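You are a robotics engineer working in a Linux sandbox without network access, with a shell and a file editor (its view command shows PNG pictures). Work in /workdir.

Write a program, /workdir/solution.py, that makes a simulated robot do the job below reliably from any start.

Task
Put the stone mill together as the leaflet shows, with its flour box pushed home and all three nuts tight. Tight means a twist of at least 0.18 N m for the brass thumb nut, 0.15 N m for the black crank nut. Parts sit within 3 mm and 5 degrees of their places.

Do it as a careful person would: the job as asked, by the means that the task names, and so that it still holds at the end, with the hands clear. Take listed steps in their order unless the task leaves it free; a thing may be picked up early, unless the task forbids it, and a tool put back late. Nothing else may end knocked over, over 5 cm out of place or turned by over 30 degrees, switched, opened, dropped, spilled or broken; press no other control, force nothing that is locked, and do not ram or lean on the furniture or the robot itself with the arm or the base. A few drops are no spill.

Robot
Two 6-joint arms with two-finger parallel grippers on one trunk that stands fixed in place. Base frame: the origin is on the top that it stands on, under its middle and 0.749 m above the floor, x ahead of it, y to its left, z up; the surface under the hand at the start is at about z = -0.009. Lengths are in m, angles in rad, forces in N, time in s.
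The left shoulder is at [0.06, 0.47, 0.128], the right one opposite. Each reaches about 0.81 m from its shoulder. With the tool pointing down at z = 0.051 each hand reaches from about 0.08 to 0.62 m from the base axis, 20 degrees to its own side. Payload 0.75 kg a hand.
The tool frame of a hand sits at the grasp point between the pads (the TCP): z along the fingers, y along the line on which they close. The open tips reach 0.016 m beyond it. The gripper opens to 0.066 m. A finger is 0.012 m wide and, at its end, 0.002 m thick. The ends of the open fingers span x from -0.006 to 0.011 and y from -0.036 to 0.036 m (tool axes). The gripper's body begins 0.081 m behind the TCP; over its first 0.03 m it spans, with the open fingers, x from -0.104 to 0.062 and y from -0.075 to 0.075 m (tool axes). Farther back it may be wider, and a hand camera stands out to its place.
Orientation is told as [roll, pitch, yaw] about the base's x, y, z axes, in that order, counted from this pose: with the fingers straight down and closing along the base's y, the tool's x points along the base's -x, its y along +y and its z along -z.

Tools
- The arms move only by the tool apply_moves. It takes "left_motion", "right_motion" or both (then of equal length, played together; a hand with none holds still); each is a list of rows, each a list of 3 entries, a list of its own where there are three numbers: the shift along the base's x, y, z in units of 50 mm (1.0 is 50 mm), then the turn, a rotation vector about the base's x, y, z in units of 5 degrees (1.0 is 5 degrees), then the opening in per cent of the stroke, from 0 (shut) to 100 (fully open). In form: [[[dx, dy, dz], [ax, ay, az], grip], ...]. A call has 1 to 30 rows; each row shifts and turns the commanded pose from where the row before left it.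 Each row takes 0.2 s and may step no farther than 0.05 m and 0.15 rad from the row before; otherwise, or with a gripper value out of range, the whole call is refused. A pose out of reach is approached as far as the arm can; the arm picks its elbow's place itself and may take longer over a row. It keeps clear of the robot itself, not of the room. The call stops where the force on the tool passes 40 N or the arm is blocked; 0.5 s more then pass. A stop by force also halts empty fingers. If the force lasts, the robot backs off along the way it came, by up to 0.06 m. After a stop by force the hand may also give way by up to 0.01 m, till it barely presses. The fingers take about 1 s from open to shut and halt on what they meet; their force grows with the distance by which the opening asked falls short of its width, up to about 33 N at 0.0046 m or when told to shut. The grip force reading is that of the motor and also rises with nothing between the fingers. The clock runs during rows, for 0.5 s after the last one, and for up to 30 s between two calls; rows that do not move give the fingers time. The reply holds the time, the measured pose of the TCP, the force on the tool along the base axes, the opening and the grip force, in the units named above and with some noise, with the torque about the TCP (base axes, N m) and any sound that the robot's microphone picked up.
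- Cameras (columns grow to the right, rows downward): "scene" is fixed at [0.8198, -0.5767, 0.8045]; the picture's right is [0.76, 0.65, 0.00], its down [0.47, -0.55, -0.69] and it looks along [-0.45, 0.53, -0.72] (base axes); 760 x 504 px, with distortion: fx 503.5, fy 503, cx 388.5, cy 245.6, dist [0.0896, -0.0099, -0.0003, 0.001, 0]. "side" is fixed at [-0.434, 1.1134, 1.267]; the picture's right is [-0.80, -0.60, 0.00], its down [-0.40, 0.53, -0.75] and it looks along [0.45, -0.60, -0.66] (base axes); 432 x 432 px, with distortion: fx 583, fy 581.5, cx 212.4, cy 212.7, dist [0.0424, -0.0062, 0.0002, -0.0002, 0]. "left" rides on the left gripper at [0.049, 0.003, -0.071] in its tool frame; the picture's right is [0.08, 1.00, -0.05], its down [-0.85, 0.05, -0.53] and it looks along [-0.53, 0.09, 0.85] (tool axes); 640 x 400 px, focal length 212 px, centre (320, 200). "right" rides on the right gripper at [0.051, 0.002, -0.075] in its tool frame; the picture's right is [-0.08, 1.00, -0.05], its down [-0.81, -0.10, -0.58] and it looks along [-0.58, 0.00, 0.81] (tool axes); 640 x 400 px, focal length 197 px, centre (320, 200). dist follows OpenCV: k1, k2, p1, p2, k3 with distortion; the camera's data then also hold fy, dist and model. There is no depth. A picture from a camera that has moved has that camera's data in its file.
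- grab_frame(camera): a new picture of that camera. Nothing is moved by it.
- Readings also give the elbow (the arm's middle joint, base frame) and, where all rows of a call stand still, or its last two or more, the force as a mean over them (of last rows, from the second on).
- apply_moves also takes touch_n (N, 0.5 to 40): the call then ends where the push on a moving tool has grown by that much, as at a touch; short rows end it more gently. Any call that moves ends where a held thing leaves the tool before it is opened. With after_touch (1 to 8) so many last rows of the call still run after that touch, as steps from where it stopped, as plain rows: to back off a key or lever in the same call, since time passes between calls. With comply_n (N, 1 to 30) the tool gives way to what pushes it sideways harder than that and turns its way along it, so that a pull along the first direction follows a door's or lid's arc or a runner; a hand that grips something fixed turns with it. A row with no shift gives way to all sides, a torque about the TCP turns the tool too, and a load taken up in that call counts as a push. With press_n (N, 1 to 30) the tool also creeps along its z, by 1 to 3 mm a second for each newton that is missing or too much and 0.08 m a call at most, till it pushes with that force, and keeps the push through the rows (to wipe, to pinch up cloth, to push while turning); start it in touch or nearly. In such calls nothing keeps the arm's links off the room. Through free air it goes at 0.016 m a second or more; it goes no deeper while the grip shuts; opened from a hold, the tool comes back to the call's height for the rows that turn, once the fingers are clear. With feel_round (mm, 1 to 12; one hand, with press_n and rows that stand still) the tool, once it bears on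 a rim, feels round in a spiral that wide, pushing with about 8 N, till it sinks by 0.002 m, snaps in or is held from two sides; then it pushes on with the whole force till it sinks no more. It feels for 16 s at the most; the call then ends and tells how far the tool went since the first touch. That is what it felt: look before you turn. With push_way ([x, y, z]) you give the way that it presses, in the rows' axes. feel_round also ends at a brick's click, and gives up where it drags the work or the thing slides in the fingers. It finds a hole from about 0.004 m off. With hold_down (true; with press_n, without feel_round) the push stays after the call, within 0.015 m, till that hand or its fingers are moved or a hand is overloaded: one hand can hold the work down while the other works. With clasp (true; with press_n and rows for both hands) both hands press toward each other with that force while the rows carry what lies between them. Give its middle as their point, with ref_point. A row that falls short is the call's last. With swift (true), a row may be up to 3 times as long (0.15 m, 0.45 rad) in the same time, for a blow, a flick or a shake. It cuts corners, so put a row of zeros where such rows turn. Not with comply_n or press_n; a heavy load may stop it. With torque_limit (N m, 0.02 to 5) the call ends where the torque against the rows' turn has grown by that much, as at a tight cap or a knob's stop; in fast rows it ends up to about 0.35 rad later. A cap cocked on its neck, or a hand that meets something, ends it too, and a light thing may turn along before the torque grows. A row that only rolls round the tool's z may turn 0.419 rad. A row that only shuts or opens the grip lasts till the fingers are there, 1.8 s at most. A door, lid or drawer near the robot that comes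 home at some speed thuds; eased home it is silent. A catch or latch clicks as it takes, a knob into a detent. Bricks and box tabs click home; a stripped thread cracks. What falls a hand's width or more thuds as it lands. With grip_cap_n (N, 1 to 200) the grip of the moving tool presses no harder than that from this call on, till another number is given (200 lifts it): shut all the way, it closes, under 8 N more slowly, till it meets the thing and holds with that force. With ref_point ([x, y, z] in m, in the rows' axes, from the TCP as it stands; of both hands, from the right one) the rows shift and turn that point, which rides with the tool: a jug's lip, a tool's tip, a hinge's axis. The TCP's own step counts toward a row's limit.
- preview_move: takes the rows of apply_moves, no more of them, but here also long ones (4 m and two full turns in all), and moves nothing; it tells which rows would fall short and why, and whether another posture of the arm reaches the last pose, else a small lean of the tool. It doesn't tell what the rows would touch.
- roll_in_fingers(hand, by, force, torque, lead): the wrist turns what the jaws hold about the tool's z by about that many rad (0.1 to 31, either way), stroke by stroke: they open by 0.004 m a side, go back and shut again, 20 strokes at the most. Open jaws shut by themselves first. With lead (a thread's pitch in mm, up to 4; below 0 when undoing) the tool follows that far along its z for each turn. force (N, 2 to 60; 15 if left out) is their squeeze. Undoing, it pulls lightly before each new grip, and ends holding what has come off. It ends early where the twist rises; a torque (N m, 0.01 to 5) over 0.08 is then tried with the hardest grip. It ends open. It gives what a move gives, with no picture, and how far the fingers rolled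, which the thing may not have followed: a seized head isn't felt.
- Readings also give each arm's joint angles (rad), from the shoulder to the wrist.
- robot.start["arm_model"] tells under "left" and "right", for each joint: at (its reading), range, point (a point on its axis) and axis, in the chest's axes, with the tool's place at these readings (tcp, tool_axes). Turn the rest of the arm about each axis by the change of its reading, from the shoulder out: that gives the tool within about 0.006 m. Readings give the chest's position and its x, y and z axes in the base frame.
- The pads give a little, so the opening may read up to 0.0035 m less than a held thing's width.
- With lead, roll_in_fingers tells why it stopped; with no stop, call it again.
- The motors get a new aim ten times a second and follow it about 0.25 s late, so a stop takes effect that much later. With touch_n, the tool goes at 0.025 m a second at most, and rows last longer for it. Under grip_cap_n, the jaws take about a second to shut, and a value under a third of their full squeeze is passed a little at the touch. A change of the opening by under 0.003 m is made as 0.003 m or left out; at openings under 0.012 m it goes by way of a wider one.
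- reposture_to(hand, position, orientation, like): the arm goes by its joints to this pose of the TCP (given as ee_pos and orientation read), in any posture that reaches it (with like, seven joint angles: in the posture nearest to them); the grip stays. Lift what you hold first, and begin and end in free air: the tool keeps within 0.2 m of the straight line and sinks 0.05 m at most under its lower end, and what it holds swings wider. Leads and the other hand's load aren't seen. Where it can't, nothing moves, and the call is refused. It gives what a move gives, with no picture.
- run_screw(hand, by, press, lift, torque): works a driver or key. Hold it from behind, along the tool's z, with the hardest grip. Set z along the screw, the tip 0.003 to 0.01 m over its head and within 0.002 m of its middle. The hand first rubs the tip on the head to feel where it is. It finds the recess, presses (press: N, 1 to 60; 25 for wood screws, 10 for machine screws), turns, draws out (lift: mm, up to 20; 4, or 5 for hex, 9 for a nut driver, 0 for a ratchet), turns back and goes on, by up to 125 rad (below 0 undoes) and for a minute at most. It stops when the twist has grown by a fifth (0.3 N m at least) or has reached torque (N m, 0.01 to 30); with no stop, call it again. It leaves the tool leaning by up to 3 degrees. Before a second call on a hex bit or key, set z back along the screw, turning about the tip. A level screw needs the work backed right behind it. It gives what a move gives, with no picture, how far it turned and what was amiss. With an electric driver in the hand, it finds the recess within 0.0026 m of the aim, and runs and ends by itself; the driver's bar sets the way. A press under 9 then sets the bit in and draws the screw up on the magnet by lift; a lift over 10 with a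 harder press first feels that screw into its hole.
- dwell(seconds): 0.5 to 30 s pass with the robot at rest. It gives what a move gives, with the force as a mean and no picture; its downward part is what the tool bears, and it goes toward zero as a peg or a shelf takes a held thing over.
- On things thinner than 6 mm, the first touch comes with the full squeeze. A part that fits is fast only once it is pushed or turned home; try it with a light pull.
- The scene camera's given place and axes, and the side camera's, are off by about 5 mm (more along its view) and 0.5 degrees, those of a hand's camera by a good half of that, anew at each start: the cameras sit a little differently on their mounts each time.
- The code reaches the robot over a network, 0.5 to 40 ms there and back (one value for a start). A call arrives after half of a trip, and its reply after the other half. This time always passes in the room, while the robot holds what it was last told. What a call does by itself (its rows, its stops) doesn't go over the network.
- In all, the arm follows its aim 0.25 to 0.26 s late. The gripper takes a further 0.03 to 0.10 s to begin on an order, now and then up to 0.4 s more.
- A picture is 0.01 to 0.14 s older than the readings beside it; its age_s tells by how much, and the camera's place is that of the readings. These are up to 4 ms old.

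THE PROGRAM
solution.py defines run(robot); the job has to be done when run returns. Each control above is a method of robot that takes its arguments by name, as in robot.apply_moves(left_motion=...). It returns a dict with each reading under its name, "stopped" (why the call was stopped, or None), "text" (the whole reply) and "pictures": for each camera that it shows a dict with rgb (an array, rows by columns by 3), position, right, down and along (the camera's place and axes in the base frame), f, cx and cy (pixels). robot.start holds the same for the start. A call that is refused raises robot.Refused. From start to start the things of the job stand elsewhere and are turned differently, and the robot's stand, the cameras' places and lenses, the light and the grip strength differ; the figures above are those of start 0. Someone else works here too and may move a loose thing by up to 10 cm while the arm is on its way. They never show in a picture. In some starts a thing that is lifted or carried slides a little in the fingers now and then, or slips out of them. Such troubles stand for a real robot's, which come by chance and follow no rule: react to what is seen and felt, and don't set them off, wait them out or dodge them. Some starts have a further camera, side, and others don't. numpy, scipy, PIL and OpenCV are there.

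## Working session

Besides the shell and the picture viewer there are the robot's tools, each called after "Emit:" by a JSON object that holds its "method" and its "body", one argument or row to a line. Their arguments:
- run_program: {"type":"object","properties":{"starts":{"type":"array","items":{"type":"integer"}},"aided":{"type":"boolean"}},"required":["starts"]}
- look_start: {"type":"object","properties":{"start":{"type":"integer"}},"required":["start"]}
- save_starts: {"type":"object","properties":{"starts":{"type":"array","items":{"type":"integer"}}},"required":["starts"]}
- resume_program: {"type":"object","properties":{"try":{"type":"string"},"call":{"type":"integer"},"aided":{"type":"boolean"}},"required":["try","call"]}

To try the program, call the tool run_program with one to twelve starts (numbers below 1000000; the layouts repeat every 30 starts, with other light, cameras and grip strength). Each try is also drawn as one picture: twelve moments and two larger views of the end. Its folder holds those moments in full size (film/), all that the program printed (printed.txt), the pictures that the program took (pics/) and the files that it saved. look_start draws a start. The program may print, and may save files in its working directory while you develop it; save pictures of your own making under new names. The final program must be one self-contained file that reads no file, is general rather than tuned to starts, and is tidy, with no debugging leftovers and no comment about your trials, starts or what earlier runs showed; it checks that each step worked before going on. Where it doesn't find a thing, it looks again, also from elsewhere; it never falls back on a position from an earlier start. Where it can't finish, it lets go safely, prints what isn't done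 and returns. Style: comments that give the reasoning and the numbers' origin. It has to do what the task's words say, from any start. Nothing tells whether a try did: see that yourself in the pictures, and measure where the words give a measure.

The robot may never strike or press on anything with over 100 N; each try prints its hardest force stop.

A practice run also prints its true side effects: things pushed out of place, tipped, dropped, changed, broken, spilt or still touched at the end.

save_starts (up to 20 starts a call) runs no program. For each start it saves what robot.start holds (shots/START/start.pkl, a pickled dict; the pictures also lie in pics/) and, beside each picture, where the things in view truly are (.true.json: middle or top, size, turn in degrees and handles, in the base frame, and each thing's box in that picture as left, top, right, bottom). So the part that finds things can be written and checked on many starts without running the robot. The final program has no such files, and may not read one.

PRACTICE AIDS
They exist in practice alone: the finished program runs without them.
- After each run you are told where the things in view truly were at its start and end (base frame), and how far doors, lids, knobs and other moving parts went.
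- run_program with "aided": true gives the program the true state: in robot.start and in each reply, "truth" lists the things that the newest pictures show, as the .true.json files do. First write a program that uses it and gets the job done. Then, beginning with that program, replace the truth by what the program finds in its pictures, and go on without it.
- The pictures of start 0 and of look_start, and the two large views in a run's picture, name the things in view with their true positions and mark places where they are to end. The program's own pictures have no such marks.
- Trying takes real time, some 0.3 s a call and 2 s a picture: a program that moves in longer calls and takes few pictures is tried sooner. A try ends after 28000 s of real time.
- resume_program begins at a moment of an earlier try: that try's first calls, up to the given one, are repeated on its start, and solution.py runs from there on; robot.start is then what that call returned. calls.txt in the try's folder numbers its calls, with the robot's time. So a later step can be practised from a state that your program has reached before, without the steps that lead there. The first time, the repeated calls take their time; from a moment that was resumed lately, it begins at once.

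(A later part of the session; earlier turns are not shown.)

```bash
cd /workdir && cat src/g_survey.py src/h_plans.py src/i_hands.py
```

```text
# ======================================================================================
# Finding the leaflet's stand and the loose parts
# ======================================================================================

CELL = 0.003
LAYERS = (0.005, 0.014, 0.026, 0.04, 0.056)  # heights that tell the parts' outlines apart


def ramp(values, low, high):
    return np.clip((values - low) / (high - low), 0, 1)


def blur(image, spread):
    return cv2.GaussianBlur(np.float32(image), (0, 0), spread)


def spun(body, yaws):
    """Its poses when turned about the vertical through its middle."""
    return shift(*body.middle) @ turn(2, yaws) @ shift(*-body.middle) @ body.pose


def overlap(a, b):
    """Whether two bodies share more room than errors of measurement would explain."""
    apart = norm((a.middle - b.middle)[:2])
    return apart < 0.015 or apart < a.radius + b.radius and any(
        np.mean(one.distance(other.to_world(sparse_points(other.shape))) < 0.001) > 0.25
        for one, other in ((a, b), (b, a)))


def paper_map(view):
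    """Where a picture shows white with fine print on it."""
    white = view.smooth.min(2)
    paper = cv2.morphologyEx(white, cv2.MORPH_CLOSE, np.ones((25, 25)))
    ink = cv2.morphologyEx(white, cv2.MORPH_BLACKHAT, np.ones((7, 7))) > 30
    return np.float32(ramp(paper / np.percentile(white, 99), 0.75, 0.92) * ramp(blur(ink, 7), 0.02, 0.15))


def likely_places(layers, part):
    """Cells, best first, where the layers are full within a part and empty round it."""
    steps = np.arange(-(reach := int((part.radius + 0.014) / CELL)), reach + 1) * CELL
    z, x, y = np.meshgrid(LAYERS, steps, steps, indexing="ij")
    scores, grid = [], table_grid(CELL, 0)
    for yaw in np.arange(0, np.pi, 15 * DEG):
        gap = part.at(turn(2, yaw) @ part.pose).distance(np.stack([x, y, z], -1))
        inside, around = gap < 0.002, (gap > 0.006) & (gap < 0.014)
        kernels = np.float32(inside / inside.sum() - around / around.sum())
        scores.append(sum(cv2.filter2D(layer, -1, kernel) for layer, kernel in zip(layers, kernels)))
    return peaks(np.max(scores, 0) * (norm(grid) < 0.8), 13, 0.05)


class Surveyor(MillFinder):
    def fit_leaflet(self, views, poses, spreads):
        """The leaflet, if its sheet's edges suit the pictures near one of the poses."""
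        def best(guesses):
            fits = [(fit_pose(views, [Body("sheet", SHEET, pose, scale)],
                              [0.02, 0.02, 0.001, 0, 0, 0.1], self.mill, spreads), scale)
                    for pose, scale in guesses]
            return max(fits, key=lambda found: found[0].support, default=(Fit(np.eye(4)), 1))

        fit, _ = best((pose, 1) for pose in poses)
        fit, scale = best((fit.pose, scale) for scale in np.arange(0.92, 1.1, 0.025))
        return [Body("leaflet", LEAFLET, fit.pose, scale)] * bool(len(poses) and fit.support > 0.55)

    def leaflet_places(self, views):
        """Poses at which the pictures agree on a printed sheet of its size and lean."""
        grid, maps = table_grid(0.015, self.table), [paper_map(view) for view in views]
        rows, layers = apply(SHEET_FRAME, np.outer([30, 90, 150, 210, 270, 350], [0, 1, 0])) * MM, []
        for row in rows:
            points = (grid + row * UP).reshape(-1, 3)
            shown = np.array([view.shows(points) for view in views])
            paper = [view.sample(view.project(points), image) for view, image in zip(views, maps)]
            layers.append(((shown * paper).sum(0) / (shown.sum(0) + 1)).reshape(grid.shape[:2]))
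        poses = shift(*np.moveaxis(grid, -1, 0))[:, :, None] @ turn(2, np.arange(0, 360, 6) * DEG)
        poses = poses[np.sum(poses[..., :2, 1] * unit(poses[..., :2, 3] - [0.3, 0]), -1) > 0]
        scores = np.zeros(len(poses))
        for (row, layer), x in itertools.product(zip(rows, layers), np.linspace(-0.27, 0.27, 7)):
            cells = (apply(poses, row + [x, 0, 0]) - grid[0, 0])[:, :2] / 0.015
            weight = 1 / 25 if abs(x) < 0.21 and row[2] < 0.265 else -0.5 / 17
            scores += weight * ndimage.map_coordinates(layer, cells.T, order=1)
        ends, places = apply(poses, [[-0.2, 0, 0], [0.2, 0, 0]]), []
        while scores.max() > 0.15 and len(places) < 10:
            places.append(poses[scores.argmax()])
            scores[norm(ends - ends[scores.argmax()]).max(1) < 0.08] = 0
        return places

    def read_table(self, view):
        """For each pixel: how much it looks like each material (warm, black, green, speckled),
        and whether it shows the table's plane rather than something known."""
        u, v = np.meshgrid(*(np.arange(1.5, size, 4) for size in view.size))
        rays = view.rays(np.c_[u.ravel(), v.ravel()])
        points = view.eye + rays * (view.eye[2] - self.table) / np.maximum(-rays[:, 2:], 0.15)
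        shown = (view.shows(points, self.things()) & (rays[:, 2] < -0.15)).reshape(u.shape)
        near = shown & (norm(points - [0.25, 0, 0]) < 0.5).reshape(u.shape)
        # Logarithms of brightness, of red over blue, and of green over both.
        tints = np.log(view.smooth + 20) @ np.float32([[1 / 3, 1, -0.5], [1 / 3, 0, 1], [1 / 3, -1, -0.5]])
        coarse = tints[2::4, 2::4]
        usual = table = np.median(coarse[near] if near.sum() > 100 else coarse.reshape(-1, 3), 0)
        for spread in (24, 12, 8):  # the bare table's own look follows the light and soft shadows
            bare = shown * np.exp(-np.sum(((coarse - table) / [0.3, 0.08, 0.05]) ** 2, 2))
            table = usual + (blur(bare[..., None] * (coarse - usual), spread)
                             / (blur(bare, spread)[..., None] + 0.002))
        bright, warm, green = np.moveaxis(tints - cv2.resize(table, view.size), -1, 0)
        grain = np.sqrt(blur((bright - blur(bright, 2)) ** 2, 1.5))
        shown = cv2.resize(cv2.erode(np.float32(shown), None), view.size)
        materials = [ramp(warm, 0.12, 0.28), ramp(-bright, 0.35, 0.7) * ramp(np.hypot(warm, green), 0.2, 0.1),
                     ramp(green - warm / 2, 0.06, 0.16),
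                     ramp(grain, 0.03, 0.07) * ramp(blur(bright, 2), -0.8, -0.5) * ramp(warm, 0.45, 0.3)]
        return np.float32(np.dstack([*materials, np.ones_like(shown)]) * shown[..., None])

    def carve(self, views):
        """For each material and layer, a map of where all pictures show that material."""
        grid = table_grid(CELL, self.table)
        sums = np.zeros((len(LAYERS), *grid.shape[:2], 5), np.float32)
        for view in views:
            materials = self.read_table(view)
            weight = np.float32(np.minimum(0.3 / norm(grid - view.eye), 1) ** 2)[..., None]
            for layer, height in zip(sums, LAYERS):
                layer += weight * view.sample(view.project(grid + height * UP), materials)
        return np.moveaxis(sums[..., :4] / (sums[..., 4:] + 0.15), -1, 0) ** 2

    def match(self, part, views, reach):
        """Put the part where its edges suit the five nearest pictures; give how well."""
        probes = part.to_world(part.shape.corners[::5])
        views = sorted(views, key=lambda view: -self.sharpness(view, probes).sum()
                       + norm(view.eye - part.middle))[:5]
        looks = 1 if lean(part.pose) > 0.5 else 24 if part.name in STONES else LOOKS[part.name]
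        for yaws in (range(0, 360 // looks, 15), [-8, -4, 0, 4, 8] if looks < 24 else [0]):
            score, part.pose = search(views, part, spun(part, np.radians(yaws)), reach, 0.003,
                                      self.things())[0]
        return 0 if any(overlap(part, other) for other in self.loose) else score

    def identify(self, names, views):
        """Those of the named parts that the pictures show, each at a place of its own."""
        layers, found = self.carve(views), []
        for name in dict.fromkeys(names):
            model = Body(name, SHAPES[name], shift(*-SHAPES[name].middle[:2] * self.scale * MM),
                         self.scale)
            for index in likely_places(layers[MATERIALS.get(name, 0)], model)[:8 if LOOKS[name] > 4 else 4]:
                part = model.at(shift(*table_grid(CELL, self.table)[index]) @ model.pose)
                score = self.match(part, views, 0.015)
                # The two stones differ by 3 mm in height, and the runner is the warmer in colour.
                warmth = blur(np.sqrt(layers[0, 1]), 6)[index] - 0.2
                found.append((score + {"bed": -0.3, "runner": 0.3}.get(name, 0) * min(warmth, 0.2), part))
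        places, scores, parts = [], np.zeros((len(names), len(found))), {}
        for score, part in sorted(found, key=lambda item: -item[0]):
            place = next((k for k, other in enumerate(places) if overlap(part, other)), len(places))
            places += [part] * (place == len(places))
            if score > 0.64 and parts.setdefault((part.name, place), part) is part:
                scores[np.equal(names, part.name), place] = score
        chosen = [parts[names[row], place] for row, place
                  in zip(*linear_sum_assignment(scores, maximize=True)) if scores[row, place]]
        return [part for part in chosen
                if not any(overlap(part, other) for other in chosen if other.radius > part.radius)]

    def find(self, names, views=(), near=None):
        """Find the named parts, first near a place if one is given, with more and more pictures."""
        points, views = table_grid(0.03, self.table + 0.01).reshape(-1, 3), list(views)
        points = points[(norm(points) < 0.73) & (points[:, 0] > -0.13)
                        & (np.min([body.distance(points) for body in self.things()], 0) > 0)]
        rounds = [(points, 2, 0.012), (points, 2.5, 0.004), (points, 5, 0.004)]
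        if near is not None:
            rounds.insert(0, (points[np.argsort(norm(points - near))[:80]], 2.5, 0.06))
        for wanted, times, least in rounds:
            self.survey(wanted, views, times, least)
            parts = self.identify(names, views)
            if len(parts) == len(names):
                self.loose += parts
                return parts
        missing = {name for name in names if names.count(name) > [part.name for part in parts].count(name)}
        raise Stuck("nowhere to be seen: " + ", ".join(sorted(missing)))

    def sharpness(self, view, points):
        """How well a picture shows points: fully from 0.3 m, where a nut is 17 px wide."""
        return view.shows(points, self.things()) * np.minimum(0.3 / norm(points - view.eye), 1) ** 3

    def survey(self, points, views, times, least):
        """Add pictures till the points have each been seen well so many times, or till no
        picture is left that would add the least share of that."""
        need = np.full(len(points), float(times)) - sum(self.sharpness(view, points) for view in views)
        for arm in sorted(self.arms, key=lambda arm: norm(points.mean(0) - arm.shoulder)):
            swing, reach, height, tilt, yaw = combinations(
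                np.arange(-1.2, 2.1, 0.3) * arm.mirror, (0.18, 0.3, 0.42, 0.54), (0.2, 0.26),
                (-0.2, 0.3), (-1.3, 0, 1.3))
            joints = arm.solve(shift(*arm.shoulder[:2], self.table) @ turn(2, swing)
                               @ shift(reach, 0, height) @ turn(1, np.pi - tilt) @ turn(2, yaw))
            joints = joints[slack(joints) > 0.05]
            joints = joints[self.room(arm, joints) > TRAVEL_ROOM]
            trial, gains = View(self.robot.start["pictures"][arm.side]), []
            for tool in arm.forward(joints):
                trial.pose, trial.blockers = tool @ arm.mount, [arm.bodies()[0].at(tool)]
                gains.append(self.sharpness(trial, points))
            own = norm(points - arm.shoulder) < norm(points - self.other(arm).shoulder) + 0.15
            while gains and (gain := (own * np.minimum(need, gains).clip(0)).mean(1) / 2).max() > least:
                self.go_to_best(arm, joints, 0.1 * norm(joints - arm.joints) - gain / gain.max())
                views.append(self.look(arm))
                need -= self.sharpness(views[-1], points) + 0.02
            self.park(arm)


# ======================================================================================
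# Choosing the arm, the hold and, where one move won't do, a place to set a part down
# ======================================================================================

TAKE_SPARE, DROP_SPARE = 0.016, 0.010  # the fingers' opening beyond a part's width
HOVER = 0.03                           # how far over its first gate a carried part arrives


@functools.cache
def hold_poses(shape, scale, hold):
    about, slant, flip, tilt = np.radians(combinations(hold.turns, hold.slants, [0, 180],
                                                       range(-70, 71, 10)))
    poses = (shift(hold.axis * scale * MM) @ turn(2, about) @ shift(*np.multiply(hold.point, scale * MM))
             @ turn(0, slant) @ turn(2, flip) @ turn(1, np.pi + tilt) @ shift(*-PAD))
    # Leaning fingers must not cut into a curved wall by more than the pads give.
    fingers = fingertip_shape(hold.width * scale).points[::6] * MM
    return [pose for pose in poses if shape.distance(apply(pose, fingers) / (scale * MM)).min() > -1.7]


def grasps(part, holds=None):
    """All tool poses (in the part's frame) that hold it, with each one's width and cost."""
    found = [(pose, hold.width * part.scale * MM, hold.cost) for hold in holds or HOLDS[part.name]
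             for pose in hold_poses(part.shape, part.scale, hold)]
    return map(np.array, zip(*found))


def alike(name, pose):
    """All poses in which a part looks as it does in this one."""
    return pose @ turn(2, np.arange(LOOKS[name]) * 2 * np.pi / LOOKS[name])


class Plan:
    def __init__(self, cost=np.inf, arm=None, grasp=None, width=None, goal=None):
        self.cost, self.arm, self.grasp, self.width, self.goal = cost, arm, grasp, width, goal


class Planner(Surveyor):
    def in_mill(self, place, yaw=0.0):
        return self.mill[0].pose @ shift(*np.multiply(place, self.scale * MM)) @ turn(2, yaw)

    def strain(self, arm, tools, way):
        """What it costs to work at tool poses and along a way from them: infinite out of reach;
        high for a leaning tool, a joint near its limit, or a long reach (a soft, sticky arm)."""
        joints = arm.solve(tools)
        least = np.minimum(slack(joints), slack(arm.solve(shift(*way) @ tools)))
        cost = (np.pi - lean(tools)) ** 2 + 2 * loads(joints)[0] + 2 * np.exp(-np.abs(least) / 0.12)
        return np.where(least > 0.03, cost, np.inf)

    def effort(self, arm, tools, openings, way, ignore, other=()):
        """The strain, and more where the open gripper has little room beside other things."""
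        cost = self.strain(arm, tools, way)
        openings = np.broadcast_to(np.minimum(openings, STROKE), cost.shape)
        for opening, gone in itertools.product(np.unique(openings), np.arange(0.003, norm(way), 0.03)):
            chosen = np.isfinite(cost) & (openings == opening)
            if chosen.any():
                poses, back = np.unique(tools[chosen].round(5), axis=0, return_inverse=True)
                room = self.room(arm, arm.solve(shift(*gone * unit(way)) @ poses), opening,
                                 ignore=ignore, floor=0.003, other=other)[back.ravel()]
                cost[chosen] += np.where(room > 0.002, 2 * np.exp(-np.abs(room) / 0.005), np.inf)
        return cost

    def lift_way(self, part):
        """The spindle has to come out of its block first."""
        return UP * (0.06 if part.name == "spindle" else 0.045)

    def plan(self, part, goals, way, now=None, holds=None):
        """The cheapest way to bring a part (from the pose now) to one of the goals in one move."""
        holds, widths, extra = grasps(part, holds)
        now, best = part.pose if now is None else now, Plan()
        for arm in self.arms:
            take = self.effort(arm, now @ holds, widths + TAKE_SPARE, self.lift_way(part), [part])
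            able = np.flatnonzero(np.isfinite(take))
            if len(able):
                cost = (extra + take / 2)[able] + self.effort(arm, goals[:, None] @ holds[able],
                                                              widths[able] + DROP_SPARE, way, [part])
                goal, k = np.unravel_index(cost.argmin(), cost.shape)
                if cost.min() < best.cost:
                    best = Plan(cost.min(), arm, holds[able[k]], widths[able[k]], goals[goal])
        return best

    def lane(self):
        """The room that the box needs in front of the mill."""
        return Body("lane", LANE, self.mill[0].pose, self.scale)

    def free_places(self, part):
        """Upright poses for a part between the arms, two fingers' width from all else."""
        x, y, z = combinations(np.arange(0.12, 0.55, 0.035), np.arange(-0.42, 0.43, 0.035),
                               [self.table + 0.005])
        others = [body for body in self.things() if body is not part] + [self.lane()]
        room = np.min([body.distance(np.c_[x, y, z]) for body in others], 0)
        width = norm((part.shape.corners - part.shape.middle)[:, :2]).max() * part.scale * MM
        free = room > width + 0.025
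        yaws = np.radians(range(0, 360 // LOOKS[part.name], 15 if LOOKS[part.name] > 1 else 20))
        return (shift(x[free], y[free], self.table)[:, None] @ turn(2, yaws)
                @ shift(*-part.shape.middle[:2] * part.scale * MM)).reshape(-1, 4, 4)

    def plan_by_table(self, part, goals, way):
        """A move to a free place from which the goals are reached; its cost is that of both."""
        holds, widths, extra = grasps(part)
        places, lift = self.free_places(part), self.lift_way(part)
        there, onward = [], []
        for arm in self.arms:
            take = self.effort(arm, part.pose @ holds, widths + TAKE_SPARE, lift, [part])
            put = self.effort(arm, goals[:, None] @ holds, widths + DROP_SPARE, way, [part]).min(0)
            for costs, known in ((there, take / 2), (onward, extra + put)):
                few = np.argsort(known)[:40]
                between = self.strain(arm, places[:, None] @ holds[few], lift)
                costs.append((known[few] + between / 2).min(1))
        rough, best = np.min(there, 0) + np.min(onward, 0), Plan()
        for _ in range(12):
            if not len(rough) or rough.min() >= best.cost - 1:
                break
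            place = places[rough.argmin()]
            rough[norm(places[:, :3, 3] - place[:3, 3]) < 0.05] = np.inf
            first = self.plan(part, alike(part.name, place), lift)
            first.cost = first.cost / 2 + self.plan(part, goals, way, place).cost
            best = min(best, first, key=lambda plan: plan.cost)
        return best


# ======================================================================================
# Taking, carrying and setting down
# ======================================================================================

class Hands(Planner):
    def others(self, part):
        return [body for body in self.things() if body is not part]

    def turned_to_holes(self, stone, views, others):
        """A stone is speckled all over, but its two small holes are evenly dark."""
        angles = np.arange(0, 360, 3) * DEG
        radius = abs(stone.shape.holes[1].middle[1])
        spots = np.c_[outline(disc(1.8, 0, radius), 8), np.full(8, stone.shape.high[2] - 0.5)]
        points = stone.to_world(apply(turn(2, angles), spots)).reshape(-1, 3)
        darkness = 0
        for view in views:
            bright = view.sample(view.project(points)).mean(1).reshape(-1, 8)
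            bright = bright.mean(1) + bright.std(1)
            shown = view.shows(points, others).reshape(-1, 8).all(1)
            darkness += (shown * (1 - bright / np.median(bright))).reshape(2, -1).sum(0)
        return stone.at(stone.pose @ turn(2, angles[np.argmax(darkness)]))

    def spot(self, part, views, reach):
        """Measure the pose of a part from close by; None if it isn't there."""
        others, guesses = self.others(part), [part.pose]
        yaws = (np.arange(0, 90, 15) * DEG if part.name == "spindle" and lean(part.pose) < 0.5
                else np.linspace(-8, 8, 5) * reach)
        guesses += [pose for _, pose in search(views, part, spun(part, yaws), reach, others=others)[:4]]
        if part.name in STONES:  # their speckles mislead that search
            guesses += [*shift(*combinations(*[np.linspace(-0.5, 0.5, 5) * reach] * 2)) @ part.pose]
        tilt = 0.03 if part.name == "spindle" or part.pose[2, 3] > self.table + 0.03 else 0.003
        leeway = [0.005, 0.005, 0.002, tilt, tilt, 0.1]
        fits = [fit_pose(views, [part.at(guess)], leeway, others) for guess in guesses]
        fit = max(fits, key=lambda fit: fit.support + 0.02 * (fit is fits[0]))
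        if part.name in STONES and reach > 0.005:
            fit = fit_pose(views, [self.turned_to_holes(part.at(fit.pose), views, others)], leeway,
                           others, (2, 1.3, 0.8))
        if fit.support > (0.33 if reach > 0.005 else 0.25):
            part.pose = fit.pose
            return fit

    def look_at(self, arm, point, count=2, distances=(0.13, 0.15, 0.18), dips=(20, 35, 50)):
        """Close pictures of a point, from well apart."""
        joints, distance, dip, bearing, _ = self.lookouts(arm, point, distances, dips,
                                                          range(-90, 91, 30), 10)
        views, costs = [], 15 * distance + np.abs(dip - np.radians(dips).mean())
        for _ in range(count):
            chosen = self.go_to_best(arm, joints, costs + 0.3 * norm(joints - arm.joints))
            costs = costs + 2 * np.cos(bearing - bearing[chosen]) ** 2
            views.append(self.look(arm))
        return views

    def grip(self, part, plan):
        """Come down on a part, looking twice on the way, and close the fingers on it."""
        arm, expected = plan.arm, part.pose
        self.park(self.other(arm))
        arm.local = np.eye(4)
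        self.travel(arm, arm.solve(shift(*self.lift_way(part)) @ part.pose @ plan.grasp),
                    plan.width + TAKE_SPARE)
        for reach, height in ((0.015, 0.022), (0.003, 0.016)):
            if not self.spot(part, [self.look(arm)], reach):
                raise Moved(part)
            if LOOKS[part.name] == 24:
                part.pose = part.pose @ turn(2, heading(inverse(part.pose) @ expected))
            if norm(step_between(expected, part.pose) / ([0.015] * 3 + [0.15] * 3)) > 1:
                raise Trouble(f"the {part.name} lies otherwise than planned")
            arm.settle(shift(z=height) @ part.pose @ plan.grasp, 0.002 if reach > 0.005 else 0.0012)
        arm.settle(shift(z=0.003) @ part.pose @ plan.grasp, 0.002, 0.03)
        arm.settle(part.pose @ plan.grasp, 0.0012, 0.02)
        arm.set_opening(0)
        if abs(arm.opening + 0.0015 - plan.width) > 0.003 + 0.03 * plan.width or arm.opening < 0.0015:
            arm.set_opening(plan.width + TAKE_SPARE)
            raise Moved(part)
        # The pads have pushed the part into their middle and square to themselves.
        slip = step_between(np.eye(4), inverse(arm.pose) @ part.pose @ plan.grasp)
        self.loose.remove(part)
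        arm.held = part.at(nudged(np.eye(4), slip * [1, 0, 1, 0, 1, 0]) @ inverse(plan.grasp))

    def take(self, part, plan):
        arm = plan.arm
        self.grip(part, plan)
        arm.move(shift(*self.lift_way(part)) @ arm.pose, 0.06)
        self.check_hold(arm, self.look(arm))

    def check_hold(self, arm, view):
        """Measure how the part lies between the pads: it can slide and turn in their plane."""
        held, to_tool = arm.held, arm.mount @ inverse(view.pose)
        own = View(view.picture, arm.mount, [view.blockers[0].at(np.eye(4))]
                   + [body.at(to_tool @ body.pose) for body in self.mill])
        x, z, tilt = combinations(np.arange(-5, 6), np.arange(-8, 9), np.arange(-12, 13, 1.5))
        slips = shift(x * MM + PAD[0], 0, z * MM + PAD[2]) @ turn(1, tilt * DEG) @ shift(*-PAD)
        scores = own.move_scores(*own.edges(held, gap=3), slips) - 0.005 * norm(np.c_[x, z, tilt])
        firm, slid = (fit_pose([own], [held.at(pose)], [0.002, 0.0005, 0.001, 0.02, 0.05, 0.02],
                               pivot=PAD) for pose in (held.pose, slips[scores.argmax()] @ held.pose))
        fit = slid if slid.support > firm.support + 0.03 else firm
        held.pose = fit.pose
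        return fit

    def sight(self, arm):
        """One picture shows both the mill and the held part."""
        view = self.look(arm)
        carried = [arm.held.at(arm.pose @ arm.held.pose)] if arm.held else []
        correction = self.anchor(view, carried)
        if correction is not None:
            arm.local = correction @ arm.local
        if arm.held:
            self.check_hold(arm, view)
        return view

    def let_go(self, arm, way=0.04 * UP):
        """Open the fingers a little and draw them up; the part counts as loose again."""
        part = arm.held.at(arm.pose @ arm.held.pose)
        arm.set_opening(arm.opening + 0.0015 + DROP_SPARE)
        arm.held = None
        self.loose.append(part)
        arm.move(shift(*way) @ arm.pose, 0.06)
        return part

    def set_down(self, arm, goal):
        self.travel(arm, arm.solve(shift(z=0.04) @ goal @ inverse(arm.held.pose)))
        self.check_hold(arm, self.look(arm))
        for height, speed in ((0.007, 0.05), (-0.002, 0.015)):
            arm.move(shift(z=height) @ goal @ inverse(arm.held.pose), speed, touching=height < 0)
        part = self.let_go(arm)
        part.pose = shift(*part.pose[:2, 3], goal[2, 3]) @ turn(2, heading(part.pose))
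```

```bash
cd /workdir && cat src/j_fit.py src/k_box.py src/l_nuts.py src/m_job.py
```

```text
# ======================================================================================
# Fitting the parts that are lowered into place
# ======================================================================================

class Fitter(Hands):
    def fitted(self, name):
        return next((body for body in self.mill if body.name == name), None)

    def over_seat(self, seat, goal, height):
        """The part's pose with its foot at a height (mm) in the mill. Till the bridge is on the
        studs, the spindle leans in its bush, and what goes over it has to follow."""
        pose = shift(z=(height - seat.place[2]) * self.scale * MM) @ goal
        spindle = self.fitted("spindle")
        if seat.gates[0] > STUD_TIP and (seat.name != "bridge" or height > STUD_TIP + 6):
            pose[:2, 3] = spindle.to_world([0, 0, min(height, seat.gates[0]) - FOOT])[:2]
        if seat.name in ("runner", "crank"):
            pose = pose @ turn(2, wrap(heading(spindle.pose) - heading(pose), np.pi / 2))
        return pose

    def height(self, arm):
        """Of the held part's foot, in the mill's mm."""
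        return self.mill[0].to_shape((arm.pose @ arm.held.pose)[:3, 3])[2]

    def ease_down(self, arm, seat, goal):
        """Lower the held part to its rest; False if it sticks for good. The fits have about
        0.5 mm of play, the arm errs by as much and the hold gives way at about 8 N. So the part
        goes down wriggling, in steps that press with 5 N at most where it catches on a gate;
        there it is lifted clear and comes down a little aside."""
        def tool(height):
            return shift(*aside) @ self.over_seat(seat, goal, height) @ inverse(arm.held.pose)

        aside, catches, end = np.zeros(2), 0, seat.rest
        twist = {"bed": 1, "runner": 2, "crank": 2, "casing": 0.4, "bridge": 0.4}.get(seat.name, 0)
        while catches < 10:
            before = self.height(arm)
            ahead = [before - gate - 3 for gate in [*seat.gates, end] if gate < before + 4]
            step = np.clip(min(ahead, default=0), 4, 12)
            arm.wriggle(tool(max(before - step, end - 3)), arm.held.pose[:3, 3],
                        0.001 if step < 5 else 0.0006, twist * (1 + catches / 3) * DEG,
                        12 if step < 5 else 6)
            height = self.height(arm)
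            if height < end + (2.5 if before - height < 1 else 0.5):
                self.sight(arm)
                if self.height(arm) < end + 3:
                    return True
            elif before - height < 1:
                catches += 1
                aside = 0.0004 * catches ** 0.5 * np.array([np.cos(2.4 * catches), np.sin(2.4 * catches)])
                arm.move(tool(height + 4), 0.02, touching=True)
                self.sight(arm)
            elif step > 5:
                aside = np.zeros(2)
        return False

    def inspect(self, arm, point):
        views = self.look_at(arm, point)
        for view in views:
            self.anchor(view)
        return views

    def measure_spindle(self, views):
        spindle = self.fitted("spindle")
        others = self.others(spindle)
        fits = [fit_pose(views, [spindle.at(spindle.pose @ turn(2, yaw * DEG))],
                         [0.0002, 0.0002, 0.001, 0.03, 0.03, 0.1], others, (6, 4, 2.5, 1.5, 0.8))
                for yaw in (0, -15, 15, -30, 30, 45)]
        best = max(fits, key=lambda fit: fit.support + 0.02 * (fit is fits[0]))
        spindle.pose = best.pose
        return fits

    def put_on(self, arm, seat, goal):
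        def tool(height):
            return self.over_seat(seat, goal, height) @ inverse(arm.held.pose)

        self.travel(arm, arm.solve(shift(z=HOVER) @ tool(self.top_gate(seat))))
        self.sight(arm)
        arm.move(tool(seat.gates[0] + 12), 0.05)
        self.sight(arm)
        arm.move(tool(seat.gates[0] + 4), 0.03)
        if not self.ease_down(arm, seat, goal) and self.height(arm) > seat.gates[0] - 6:
            arm.move(tool(self.top_gate(seat) + 20), 0.04)
            raise Trouble(f"the {seat.name} doesn't go on")

    def measure_among(self, part, poses, views):
        """Fit a part that lies near one of the poses, most likely the first; give the support."""
        fits = [fit_pose(views, [part.at(pose)], [0.001, 0.001, 0.003, 0.05, 0.05, 0.05],
                         self.others(part), (4, 2.5, 1.5, 0.8)) for pose in poses]
        fit = max(fits, key=lambda fit: fit.support * fit.count / (fit.count + 10) + 0.05 * (fit is fits[0]))
        part.pose = fit.pose
        return fit.support * (fit.count > 30)

    def rests(self, part, seat):
        """Within the task's 3 mm and 5 degrees; the crank sags by 6 till its nut holds it."""
        x, y, z = self.mill[0].to_shape(part.pose[:3, 3]) - [*seat.place[:2], seat.rest]
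        return (np.hypot(x, y) < 3.5 and abs(z) < 2.5 + seat.screwed
                and lean(part.pose) < (10 if seat.name == "crank" or seat.screwed else 4) * DEG)

    def check_seat(self, arm, part, seat, goal):
        """Whether a part that has been let go lies in its seat: at a glance, else from close by."""
        released, home = part.pose, self.over_seat(seat, goal, seat.rest)
        poses = [home, released] + [home @ turn(1, 6 * DEG)] * (seat.name == "crank")
        if (self.rests(part, seat) and self.measure_among(part, poses, [self.sight(arm)]) > 0.5
                and self.rests(part, seat)):
            return True
        part.pose = released
        views = self.inspect(arm, (part.middle + part.at(home).middle) / 2)
        poses += [self.over_seat(seat, goal, z) for z in np.arange(seat.rest + 5, seat.gates[0] + 3, 6)]
        poses += [shift(z=0.006) @ home @ turn(0, tilt * DEG) for tilt in (-7, 7)]
        if self.measure_among(part, poses, views) < 0.33:
            raise Moved(part)
        return self.rests(part, seat)

    def fit(self, arm, seat, goal):
        """Put the held part in its seat. One that stays up when let go is taken hold of again."""
        self.put_on(arm, seat, goal)
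        for _ in range(4):
            part = self.let_go(arm)
            if self.check_seat(arm, part, seat, goal):
                self.loose.remove(part)
                self.mill.append(part if seat.name in ("hopper", *TURNING) or seat.screwed
                                 else part.at(goal))
                return
            plan = self.plan(part, goal[None], 0.01 * UP)
            if plan.arm is None:
                break
            arm = plan.arm
            self.grip(part, plan)
            self.sight(arm)
            arm.move(self.over_seat(seat, goal, self.height(arm) + 4) @ inverse(arm.held.pose), 0.02,
                     touching=True)
            self.sight(arm)
            self.ease_down(arm, seat, goal)
        raise Stuck(f"the {seat.name} is stuck above its seat")

    def top_gate(self, seat):
        """The height of the highest thing that the part has to get over."""
        threaded = self.fitted("spindle") and not any(seat.place[:2])
        return FOOT + 148.4 if threaded else seat.gates[0]


# ======================================================================================
# The flour box
# ======================================================================================

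BOX_OUT = 38  # mm; this far out, the finger behind its front is still clear of the base


class Drawer(Fitter):
    def box_pose(self, out, lift=0.0):
        return self.in_mill((FRONT - out, 0, SEATS[0].rest + lift))

    def box_out(self, pose):
        return FRONT - self.mill[0].to_shape(pose[:3, 3])[0]

    def slide(self, arm, outs, lift):
        """Move the held box in, station by station; False where it falls behind."""
        for out in outs:
            arm.move(self.box_pose(out, lift) @ inverse(arm.held.pose), 0.02, touching=True)
            if self.box_out(arm.pose @ arm.held.pose) > out + 3:
                return False
        return True

    def slide_in(self, arm):
        """The 92 mm long box has 3 mm of play sideways and 3.7 mm in height."""
        def tool(out, lift):
            return self.box_pose(out, lift) @ inverse(arm.held.pose)

        self.travel(arm, arm.solve(tool(110, 30)))
        for lift in (1.8, 0.5, 3, 1.8):
            self.sight(arm)
            arm.move(tool(106, 6), 0.04)
            self.sight(arm)
            arm.settle(tool(95, lift), 0.0007, 0.02)
            if self.slide(arm, (87, 78, 60, BOX_OUT), 0.7):
                return self.let_go(arm)
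        raise Trouble("the box doesn't go in")

    def push_home(self, box):
        """Push it in by its knob, each time aiming farther beyond home, till it is seen there."""
        for beyond in (3, 6, 10, 15):
            plan = self.plan(box, self.box_pose(0)[None], 0.02 * UP, holds=BY_KNOB)
            if plan.arm is None:
                break
            arm = plan.arm
            self.grip(box, plan)
            self.sight(arm)
            self.slide(arm, np.linspace(self.box_out(box.pose), -beyond, 4)[1:], 0)
            box = self.let_go(arm, 0.04 * UP - 0.02 * self.mill[0].pose[:3, 0])
            box.pose = self.box_pose(max(self.box_out(box.pose), 0))
            views = self.inspect(arm, box.to_world([-10, 0, 25]))
            self.measure_among(box, [self.box_pose(out) for out in range(0, BOX_OUT + 9, 3)], views)
            if self.box_out(box.pose) < 1.5:
                self.loose.remove(box)
                self.mill.append(box)
                return
        raise Stuck("the box doesn't go home")


# ======================================================================================
# Running the nuts down and tightening them
# ======================================================================================

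NUT_TURNS = 6.0    # from a thread's tip to the seat: 7.5 mm of M8, or 5 mm of M5
LIGHT_GRIP = 12    # N; the pads then slip on a seated nut at about 0.2 N m
TIGHT = 0.3        # N m; the task's 0.18 and 0.15, and room for the reading's error
NUT_SPARE = 0.012  # the opening beyond a nut's width, on the way back
CAGE_SPARE = 0.005


class Screwer(Drawer):
    def arc(self, arm, nut, hold, opening, other):
        """The cost and the tool poses of the best stroke that turns a nut clockwise."""
        tools = nut.pose @ turn(2, np.arange(0, -720, -7.5) * DEG) @ hold
        under = self.fitted("bridge")
        costs = self.effort(arm, shift(z=-0.007) @ tools, opening + 0.008, 0.01 * UP, [nut, under], other)
        jerks = np.abs(np.diff(arm.solve(tools), axis=0)).max(1) > 0.4
        best = np.inf, tools[:0]
        for first, count in itertools.product(range(48), range(6, 42)):
            run = slice(first, first + count)
            cost = costs[run].max() + 40 / count
            if cost < best[0] and not jerks[run][:-1].any():
                best = cost, tools[run]
        return best

    def best_stroke(self, nut, arms, other=()):
        hold, = HOLDS[nut.name]
        poses = (shift(*np.multiply(hold.point, self.scale * MM))
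                 @ turn(1, np.pi + np.radians(range(-60, 61, 10))) @ shift(*-PAD))
        opening = hold.width * self.scale * MM + NUT_SPARE
        return min(((*self.arc(arm, nut, pose, opening, other), arm) for arm in arms for pose in poses),
                   key=lambda stroke: stroke[0])

    def plan_cage(self, nut):
        """A hold round the crank's handle for one hand, and a stroke for the other one."""
        crank = self.fitted("crank")
        level = shift(*crank.pose[:3, 3]) @ turn(2, heading(crank.pose))
        holds, (width, *_), _ = grasps(crank, BY_HANDLE)
        tools, options = shift(z=-0.003) @ level @ holds, []
        for helper in self.arms:
            costs = self.effort(helper, tools, width + TAKE_SPARE, 0.03 * UP, [crank])
            outward = np.round(np.degrees(np.arcsin(-holds[:, 0, 2])), -1)
            for tilt, flip in itertools.product(range(30, 71, 10), (-1, 1)):
                k = np.argmin(np.where((outward == tilt) & (flip * holds[:, 2, 0] > 0), costs, np.inf))
                if np.isfinite(costs[k]):
                    # The helper counts as 12 mm nearer: the robot keeps its two hands apart.
                    near = helper.bodies(shift(*-0.012 * level[:3, 0]) @ tools[k], width + CAGE_SPARE)
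                    cost, *stroke = self.best_stroke(nut, [self.other(helper)], near)
                    options.append((cost + costs[k] / 3, Plan(0, helper, holds[k], width), stroke))
        return min(options, key=lambda option: option[0], default=(np.inf, None, None))

    def cage(self, plan):
        """Put the fingers loosely round the handle: it can't go round, but it can come level."""
        arm, crank = plan.arm, self.fitted("crank")
        self.park(self.other(arm))
        self.travel(arm, arm.solve(crank.pose @ plan.grasp @ shift(z=-0.035)), plan.width + 0.03)
        self.spot(crank, [self.sight(arm)], 0.01)
        tool = shift(z=-0.003) @ shift(*crank.pose[:3, 3]) @ turn(2, heading(crank.pose)) @ plan.grasp
        arm.settle(tool @ shift(z=0.003), 0.0015, 0.03)
        arm.set_opening(plan.width + CAGE_SPARE)

    def twist(self, arm):
        """The torque on a nut. Of all joints the wrist's roll has the least friction, and it
        feels the share that lies along the tool."""
        along = arm.told_pose[:3, 2]
        return np.dot(arm.reply[arm.side + "_ft_torque"], along) / along[2]

    def pull_tight(self, arm, tools):
        """Turn on in small steps; True once the twist has reached TIGHT beyond friction."""
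        arm.trace([tools[0]], touching=True)
        slackest = min(self.twist(arm) + 0.05, 0.06)
        for count, (start, end) in enumerate(zip(tools, tools[1:])):
            for tool in (nudged(start, step_between(start, end) / 2), end):
                arm.trace([tool], touching=True)
                twist = self.twist(arm) - slackest
                if twist > TIGHT:
                    return True
            if count >= 3 and twist < 0.08:
                break
        return False

    def screw(self, arm, tools, nut, seat):
        """Run a nut down with a light grip, stroke by stroke, and pull it tight with a hard one."""
        opening = HOLDS[nut.name][0].width * self.scale * MM + NUT_SPARE
        way = (nut.pose - self.in_mill(seat.place))[2, 3]
        self.travel(arm, arm.solve(shift(z=0.025) @ tools[0]), opening)
        self.sight(arm)
        turns, next_try, tight = 0.0, NUT_TURNS + 0.2, False
        while not tight and turns < 2 * NUT_TURNS:
            stroke = shift(z=-way * min(turns / NUT_TURNS, 1)) @ tools
            arm.settle(stroke[0], 0.0012)
            if turns < next_try:
                arm.set_opening(0, grip_cap_n=LIGHT_GRIP)
                if not arm.trace(stroke[1:], touching=True, torque_limit=0.1 if turns > NUT_TURNS - 2 else 0.5):
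                    next_try = turns
            else:
                arm.set_opening(0, grip_cap_n=200)
                tight, next_try = self.pull_tight(arm, stroke), turns + 0.5
            arm.set_opening(opening, grip_cap_n=200)
            reached = np.argmin(norm(arm.solve(stroke) - arm.joints))
            turns += max(reached, 1) / 48
            if not tight:
                arm.trace(stroke[reached::-1])
                arm.restate_aim()
        arm.move(shift(z=0.03) @ arm.pose, 0.05)
        nut.pose = shift(z=-way) @ nut.pose
        return tight

    def tighten(self, seat):
        nut = self.mill[-1]
        nut.pose = self.over_seat(seat, self.in_mill(seat.place), self.mill[0].to_shape(nut.pose[:3, 3])[2])
        if seat.name == "crank nut":  # the spindle turns freely, so the crank has to be held
            cost, cage, (tools, arm) = self.plan_cage(nut)
        else:
            (cost, tools, arm), cage = self.best_stroke(nut, self.arms), None
        if not np.isfinite(cost):
            raise Stuck(f"the {seat.name} can't be reached for turning")
        self.cage(cage) if cage else self.park(self.other(arm))
        tight = self.screw(arm, tools, nut, seat)
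        if cage:
            self.park(arm)
            arm = cage.arm
            arm.set_opening(cage.width + 0.025)
            arm.move(arm.pose @ shift(z=-0.035), 0.04)
        views = self.inspect(arm, nut.middle)
        self.measure_among(nut, shift(z=np.array([0, 0.003, 0.006])) @ nut.pose, views)
        if not tight or self.mill[0].to_shape(nut.pose[:3, 3])[2] > seat.place[2] + 2.5:
            raise Trouble(f"the {seat.name} isn't tight")


# ======================================================================================
# The job
# ======================================================================================

class Job(Screwer):
    def __init__(self, robot):
        super().__init__(robot)
        self.todo = list(SEATS)

    def get_bearings(self):
        """Find the leaflet's stand and the base, calibrate, then find the loose parts."""
        views, self.unseen = [], 0.15  # the spindle in its block
        for arm in self.arms:
            for swing in (1.0, 1.8, 0.2):  # folded up like this, the arms pass over everything
                self.travel(arm, PARKED + np.eye(6)[0] * swing * arm.mirror)
                views.append(self.look(arm))
            self.park(arm)
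        fixed = self.fixed_views()
        self.loose = self.fit_leaflet(views + fixed, self.leaflet_places(views + fixed), (12, 8, 6))
        for base in self.find_base(fixed)[:2] or self.find_base(views)[:2]:
            if views := self.calibrate(base):
                break
        else:
            raise Stuck("the mill's base is nowhere to be seen")
        rough = [leaflet.pose for leaflet in self.loose] or self.leaflet_places(views)
        self.loose = self.fit_leaflet(views, rough, (10, 6, 4, 2)) or self.loose
        *_, block = self.find([seat.name for seat in SEATS if seat.name != "spindle"] + ["block"], views)
        self.loose.append(Body("spindle", SHAPES["spindle"], block.pose @ shift(z=4 * self.scale * MM),
                               self.scale))
        self.unseen = 0.0

    def goals(self, name):
        """The poses to which the next part of that name is carried, and the way it comes by."""
        seat = next(seat for seat in self.todo if seat.name == name)
        if name == "box":
            return self.box_pose(BOX_OUT)[None], -0.075 * self.mill[0].pose[:3, 0]
        rise = (self.top_gate(seat) - seat.place[2]) * self.scale * MM + HOVER
        return alike(name, self.in_mill(seat.place, seat.yaw)), rise * UP

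    def shift_aside(self, part, plan=None):
        plan = plan or self.plan_by_table(part, *self.goals(part.name))
        if plan.arm is None:
            return self.make_room(part)
        self.take(part, plan)
        self.set_down(plan.arm, plan.goal)

    def make_room(self, part):
        """Shift the nearest neighbour that can be shifted."""
        for other in sorted(self.loose, key=lambda body: norm(body.middle - part.middle) - body.radius):
            if other is not part and other.name in HOLDS and other.name != "spindle":
                plan = self.plan_by_table(other, *self.goals(other.name))
                if plan.arm and norm(other.middle - part.middle) < 0.16:
                    return self.shift_aside(other, plan)
        raise Stuck(f"no hand can get at the {part.name}")

    def fetch(self, name):
        """Take up a part in a hold that suits its seat, by way of the table if need be."""
        for _ in range(5):
            plan, part = min(((self.plan(part, *self.goals(name)), part) for part in self.loose
                              if part.name == name), key=lambda found: found[0].cost)
            if plan.cost > 5 and name != "spindle":  # the spindle doesn't stand by itself
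                detour = self.plan_by_table(part, *self.goals(name))
                if not detour.cost >= plan.cost - 0.5 or plan.arm is None:
                    self.shift_aside(part, detour)
                    continue
            if plan.arm is None:
                self.make_room(part)
                continue
            if name in ("runner", "bridge", "crank"):
                self.park(self.other(plan.arm))
                self.measure_spindle(self.inspect(plan.arm, self.fitted("spindle").to_world([0, 0, 110])))
            self.take(part, plan)
            return plan
        raise Stuck(f"no hand can bring the {name} to its seat")

    def put_box_in(self):
        box = next(part for part in self.loose if part.name == "box")
        if norm(box.pose[:3, 3] - self.box_pose(20)[:3, 3]) > 0.04:
            lane = self.lane()
            while blocking := [part for part in self.loose
                               if part.name in HOLDS and part.name not in ("box", "spindle")
                               and lane.distance(part.to_world(part.shape.corners)).min() < 0]:
                self.shift_aside(blocking[0])
            box = self.slide_in(self.fetch("box").arm)
        self.push_home(box)

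    def recover(self, trouble):
        """Get back to empty hands and to knowing where everything is."""
        for arm in self.arms:
            if arm.held:
                self.put_away(arm)
        if isinstance(trouble, Moved):
            if trouble.part in self.loose:
                self.loose.remove(trouble.part)
            self.find([trouble.part.name], near=trouble.part.middle * [1, 1, 0])

    def put_away(self, arm):
        """Set a held part down at the handiest free place."""
        places = self.free_places(arm.held)
        places = np.array([alike(arm.held.name, place) for place in places]).reshape(-1, 4, 4)
        tools = places @ inverse(arm.held.pose)
        few = np.argsort(self.strain(arm, tools, 0.05 * UP) + 5 * norm(tools[:, :3, 3] - arm.pose[:3, 3]))[:300]
        costs = self.effort(arm, tools[few], arm.opening + DROP_SPARE, 0.05 * UP, [])
        self.set_down(arm, places[few[costs.argmin()]])

    def do_step(self, seat):
        trouble = None
        for _ in range(8):
            try:
                self.recover(trouble)
                if len(self.mill) <= SEATS.index(seat) + 1:
                    if seat.name == "box":
                        self.put_box_in()
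                    else:
                        plan = self.fetch(seat.name)
                        self.fit(plan.arm, seat, plan.goal)
                if seat.screwed:
                    self.tighten(seat)
                return
            except Trouble as caught:
                trouble = caught
                print(f"Trying again, since {trouble}.")
        raise Stuck(str(trouble))

    def withdraw(self):
        for arm in sorted(self.arms, key=lambda arm: -arm.pose[2, 3]):
            with contextlib.suppress(Trouble):
                if arm.held:
                    self.put_away(arm)
                self.park(arm)

    def work(self):
        try:
            if not self.mill:
                self.get_bearings()
            while self.todo:
                self.do_step(self.todo[0])
                self.todo.pop(0)
            print("The mill is put together.")
        except (Stuck, Trouble, self.robot.Refused) as reason:
            print(f"Stopped, since {reason}. Not done: {', '.join(seat.name for seat in self.todo)}.")
        self.withdraw()


def run(robot):
    Job(robot).work()
```

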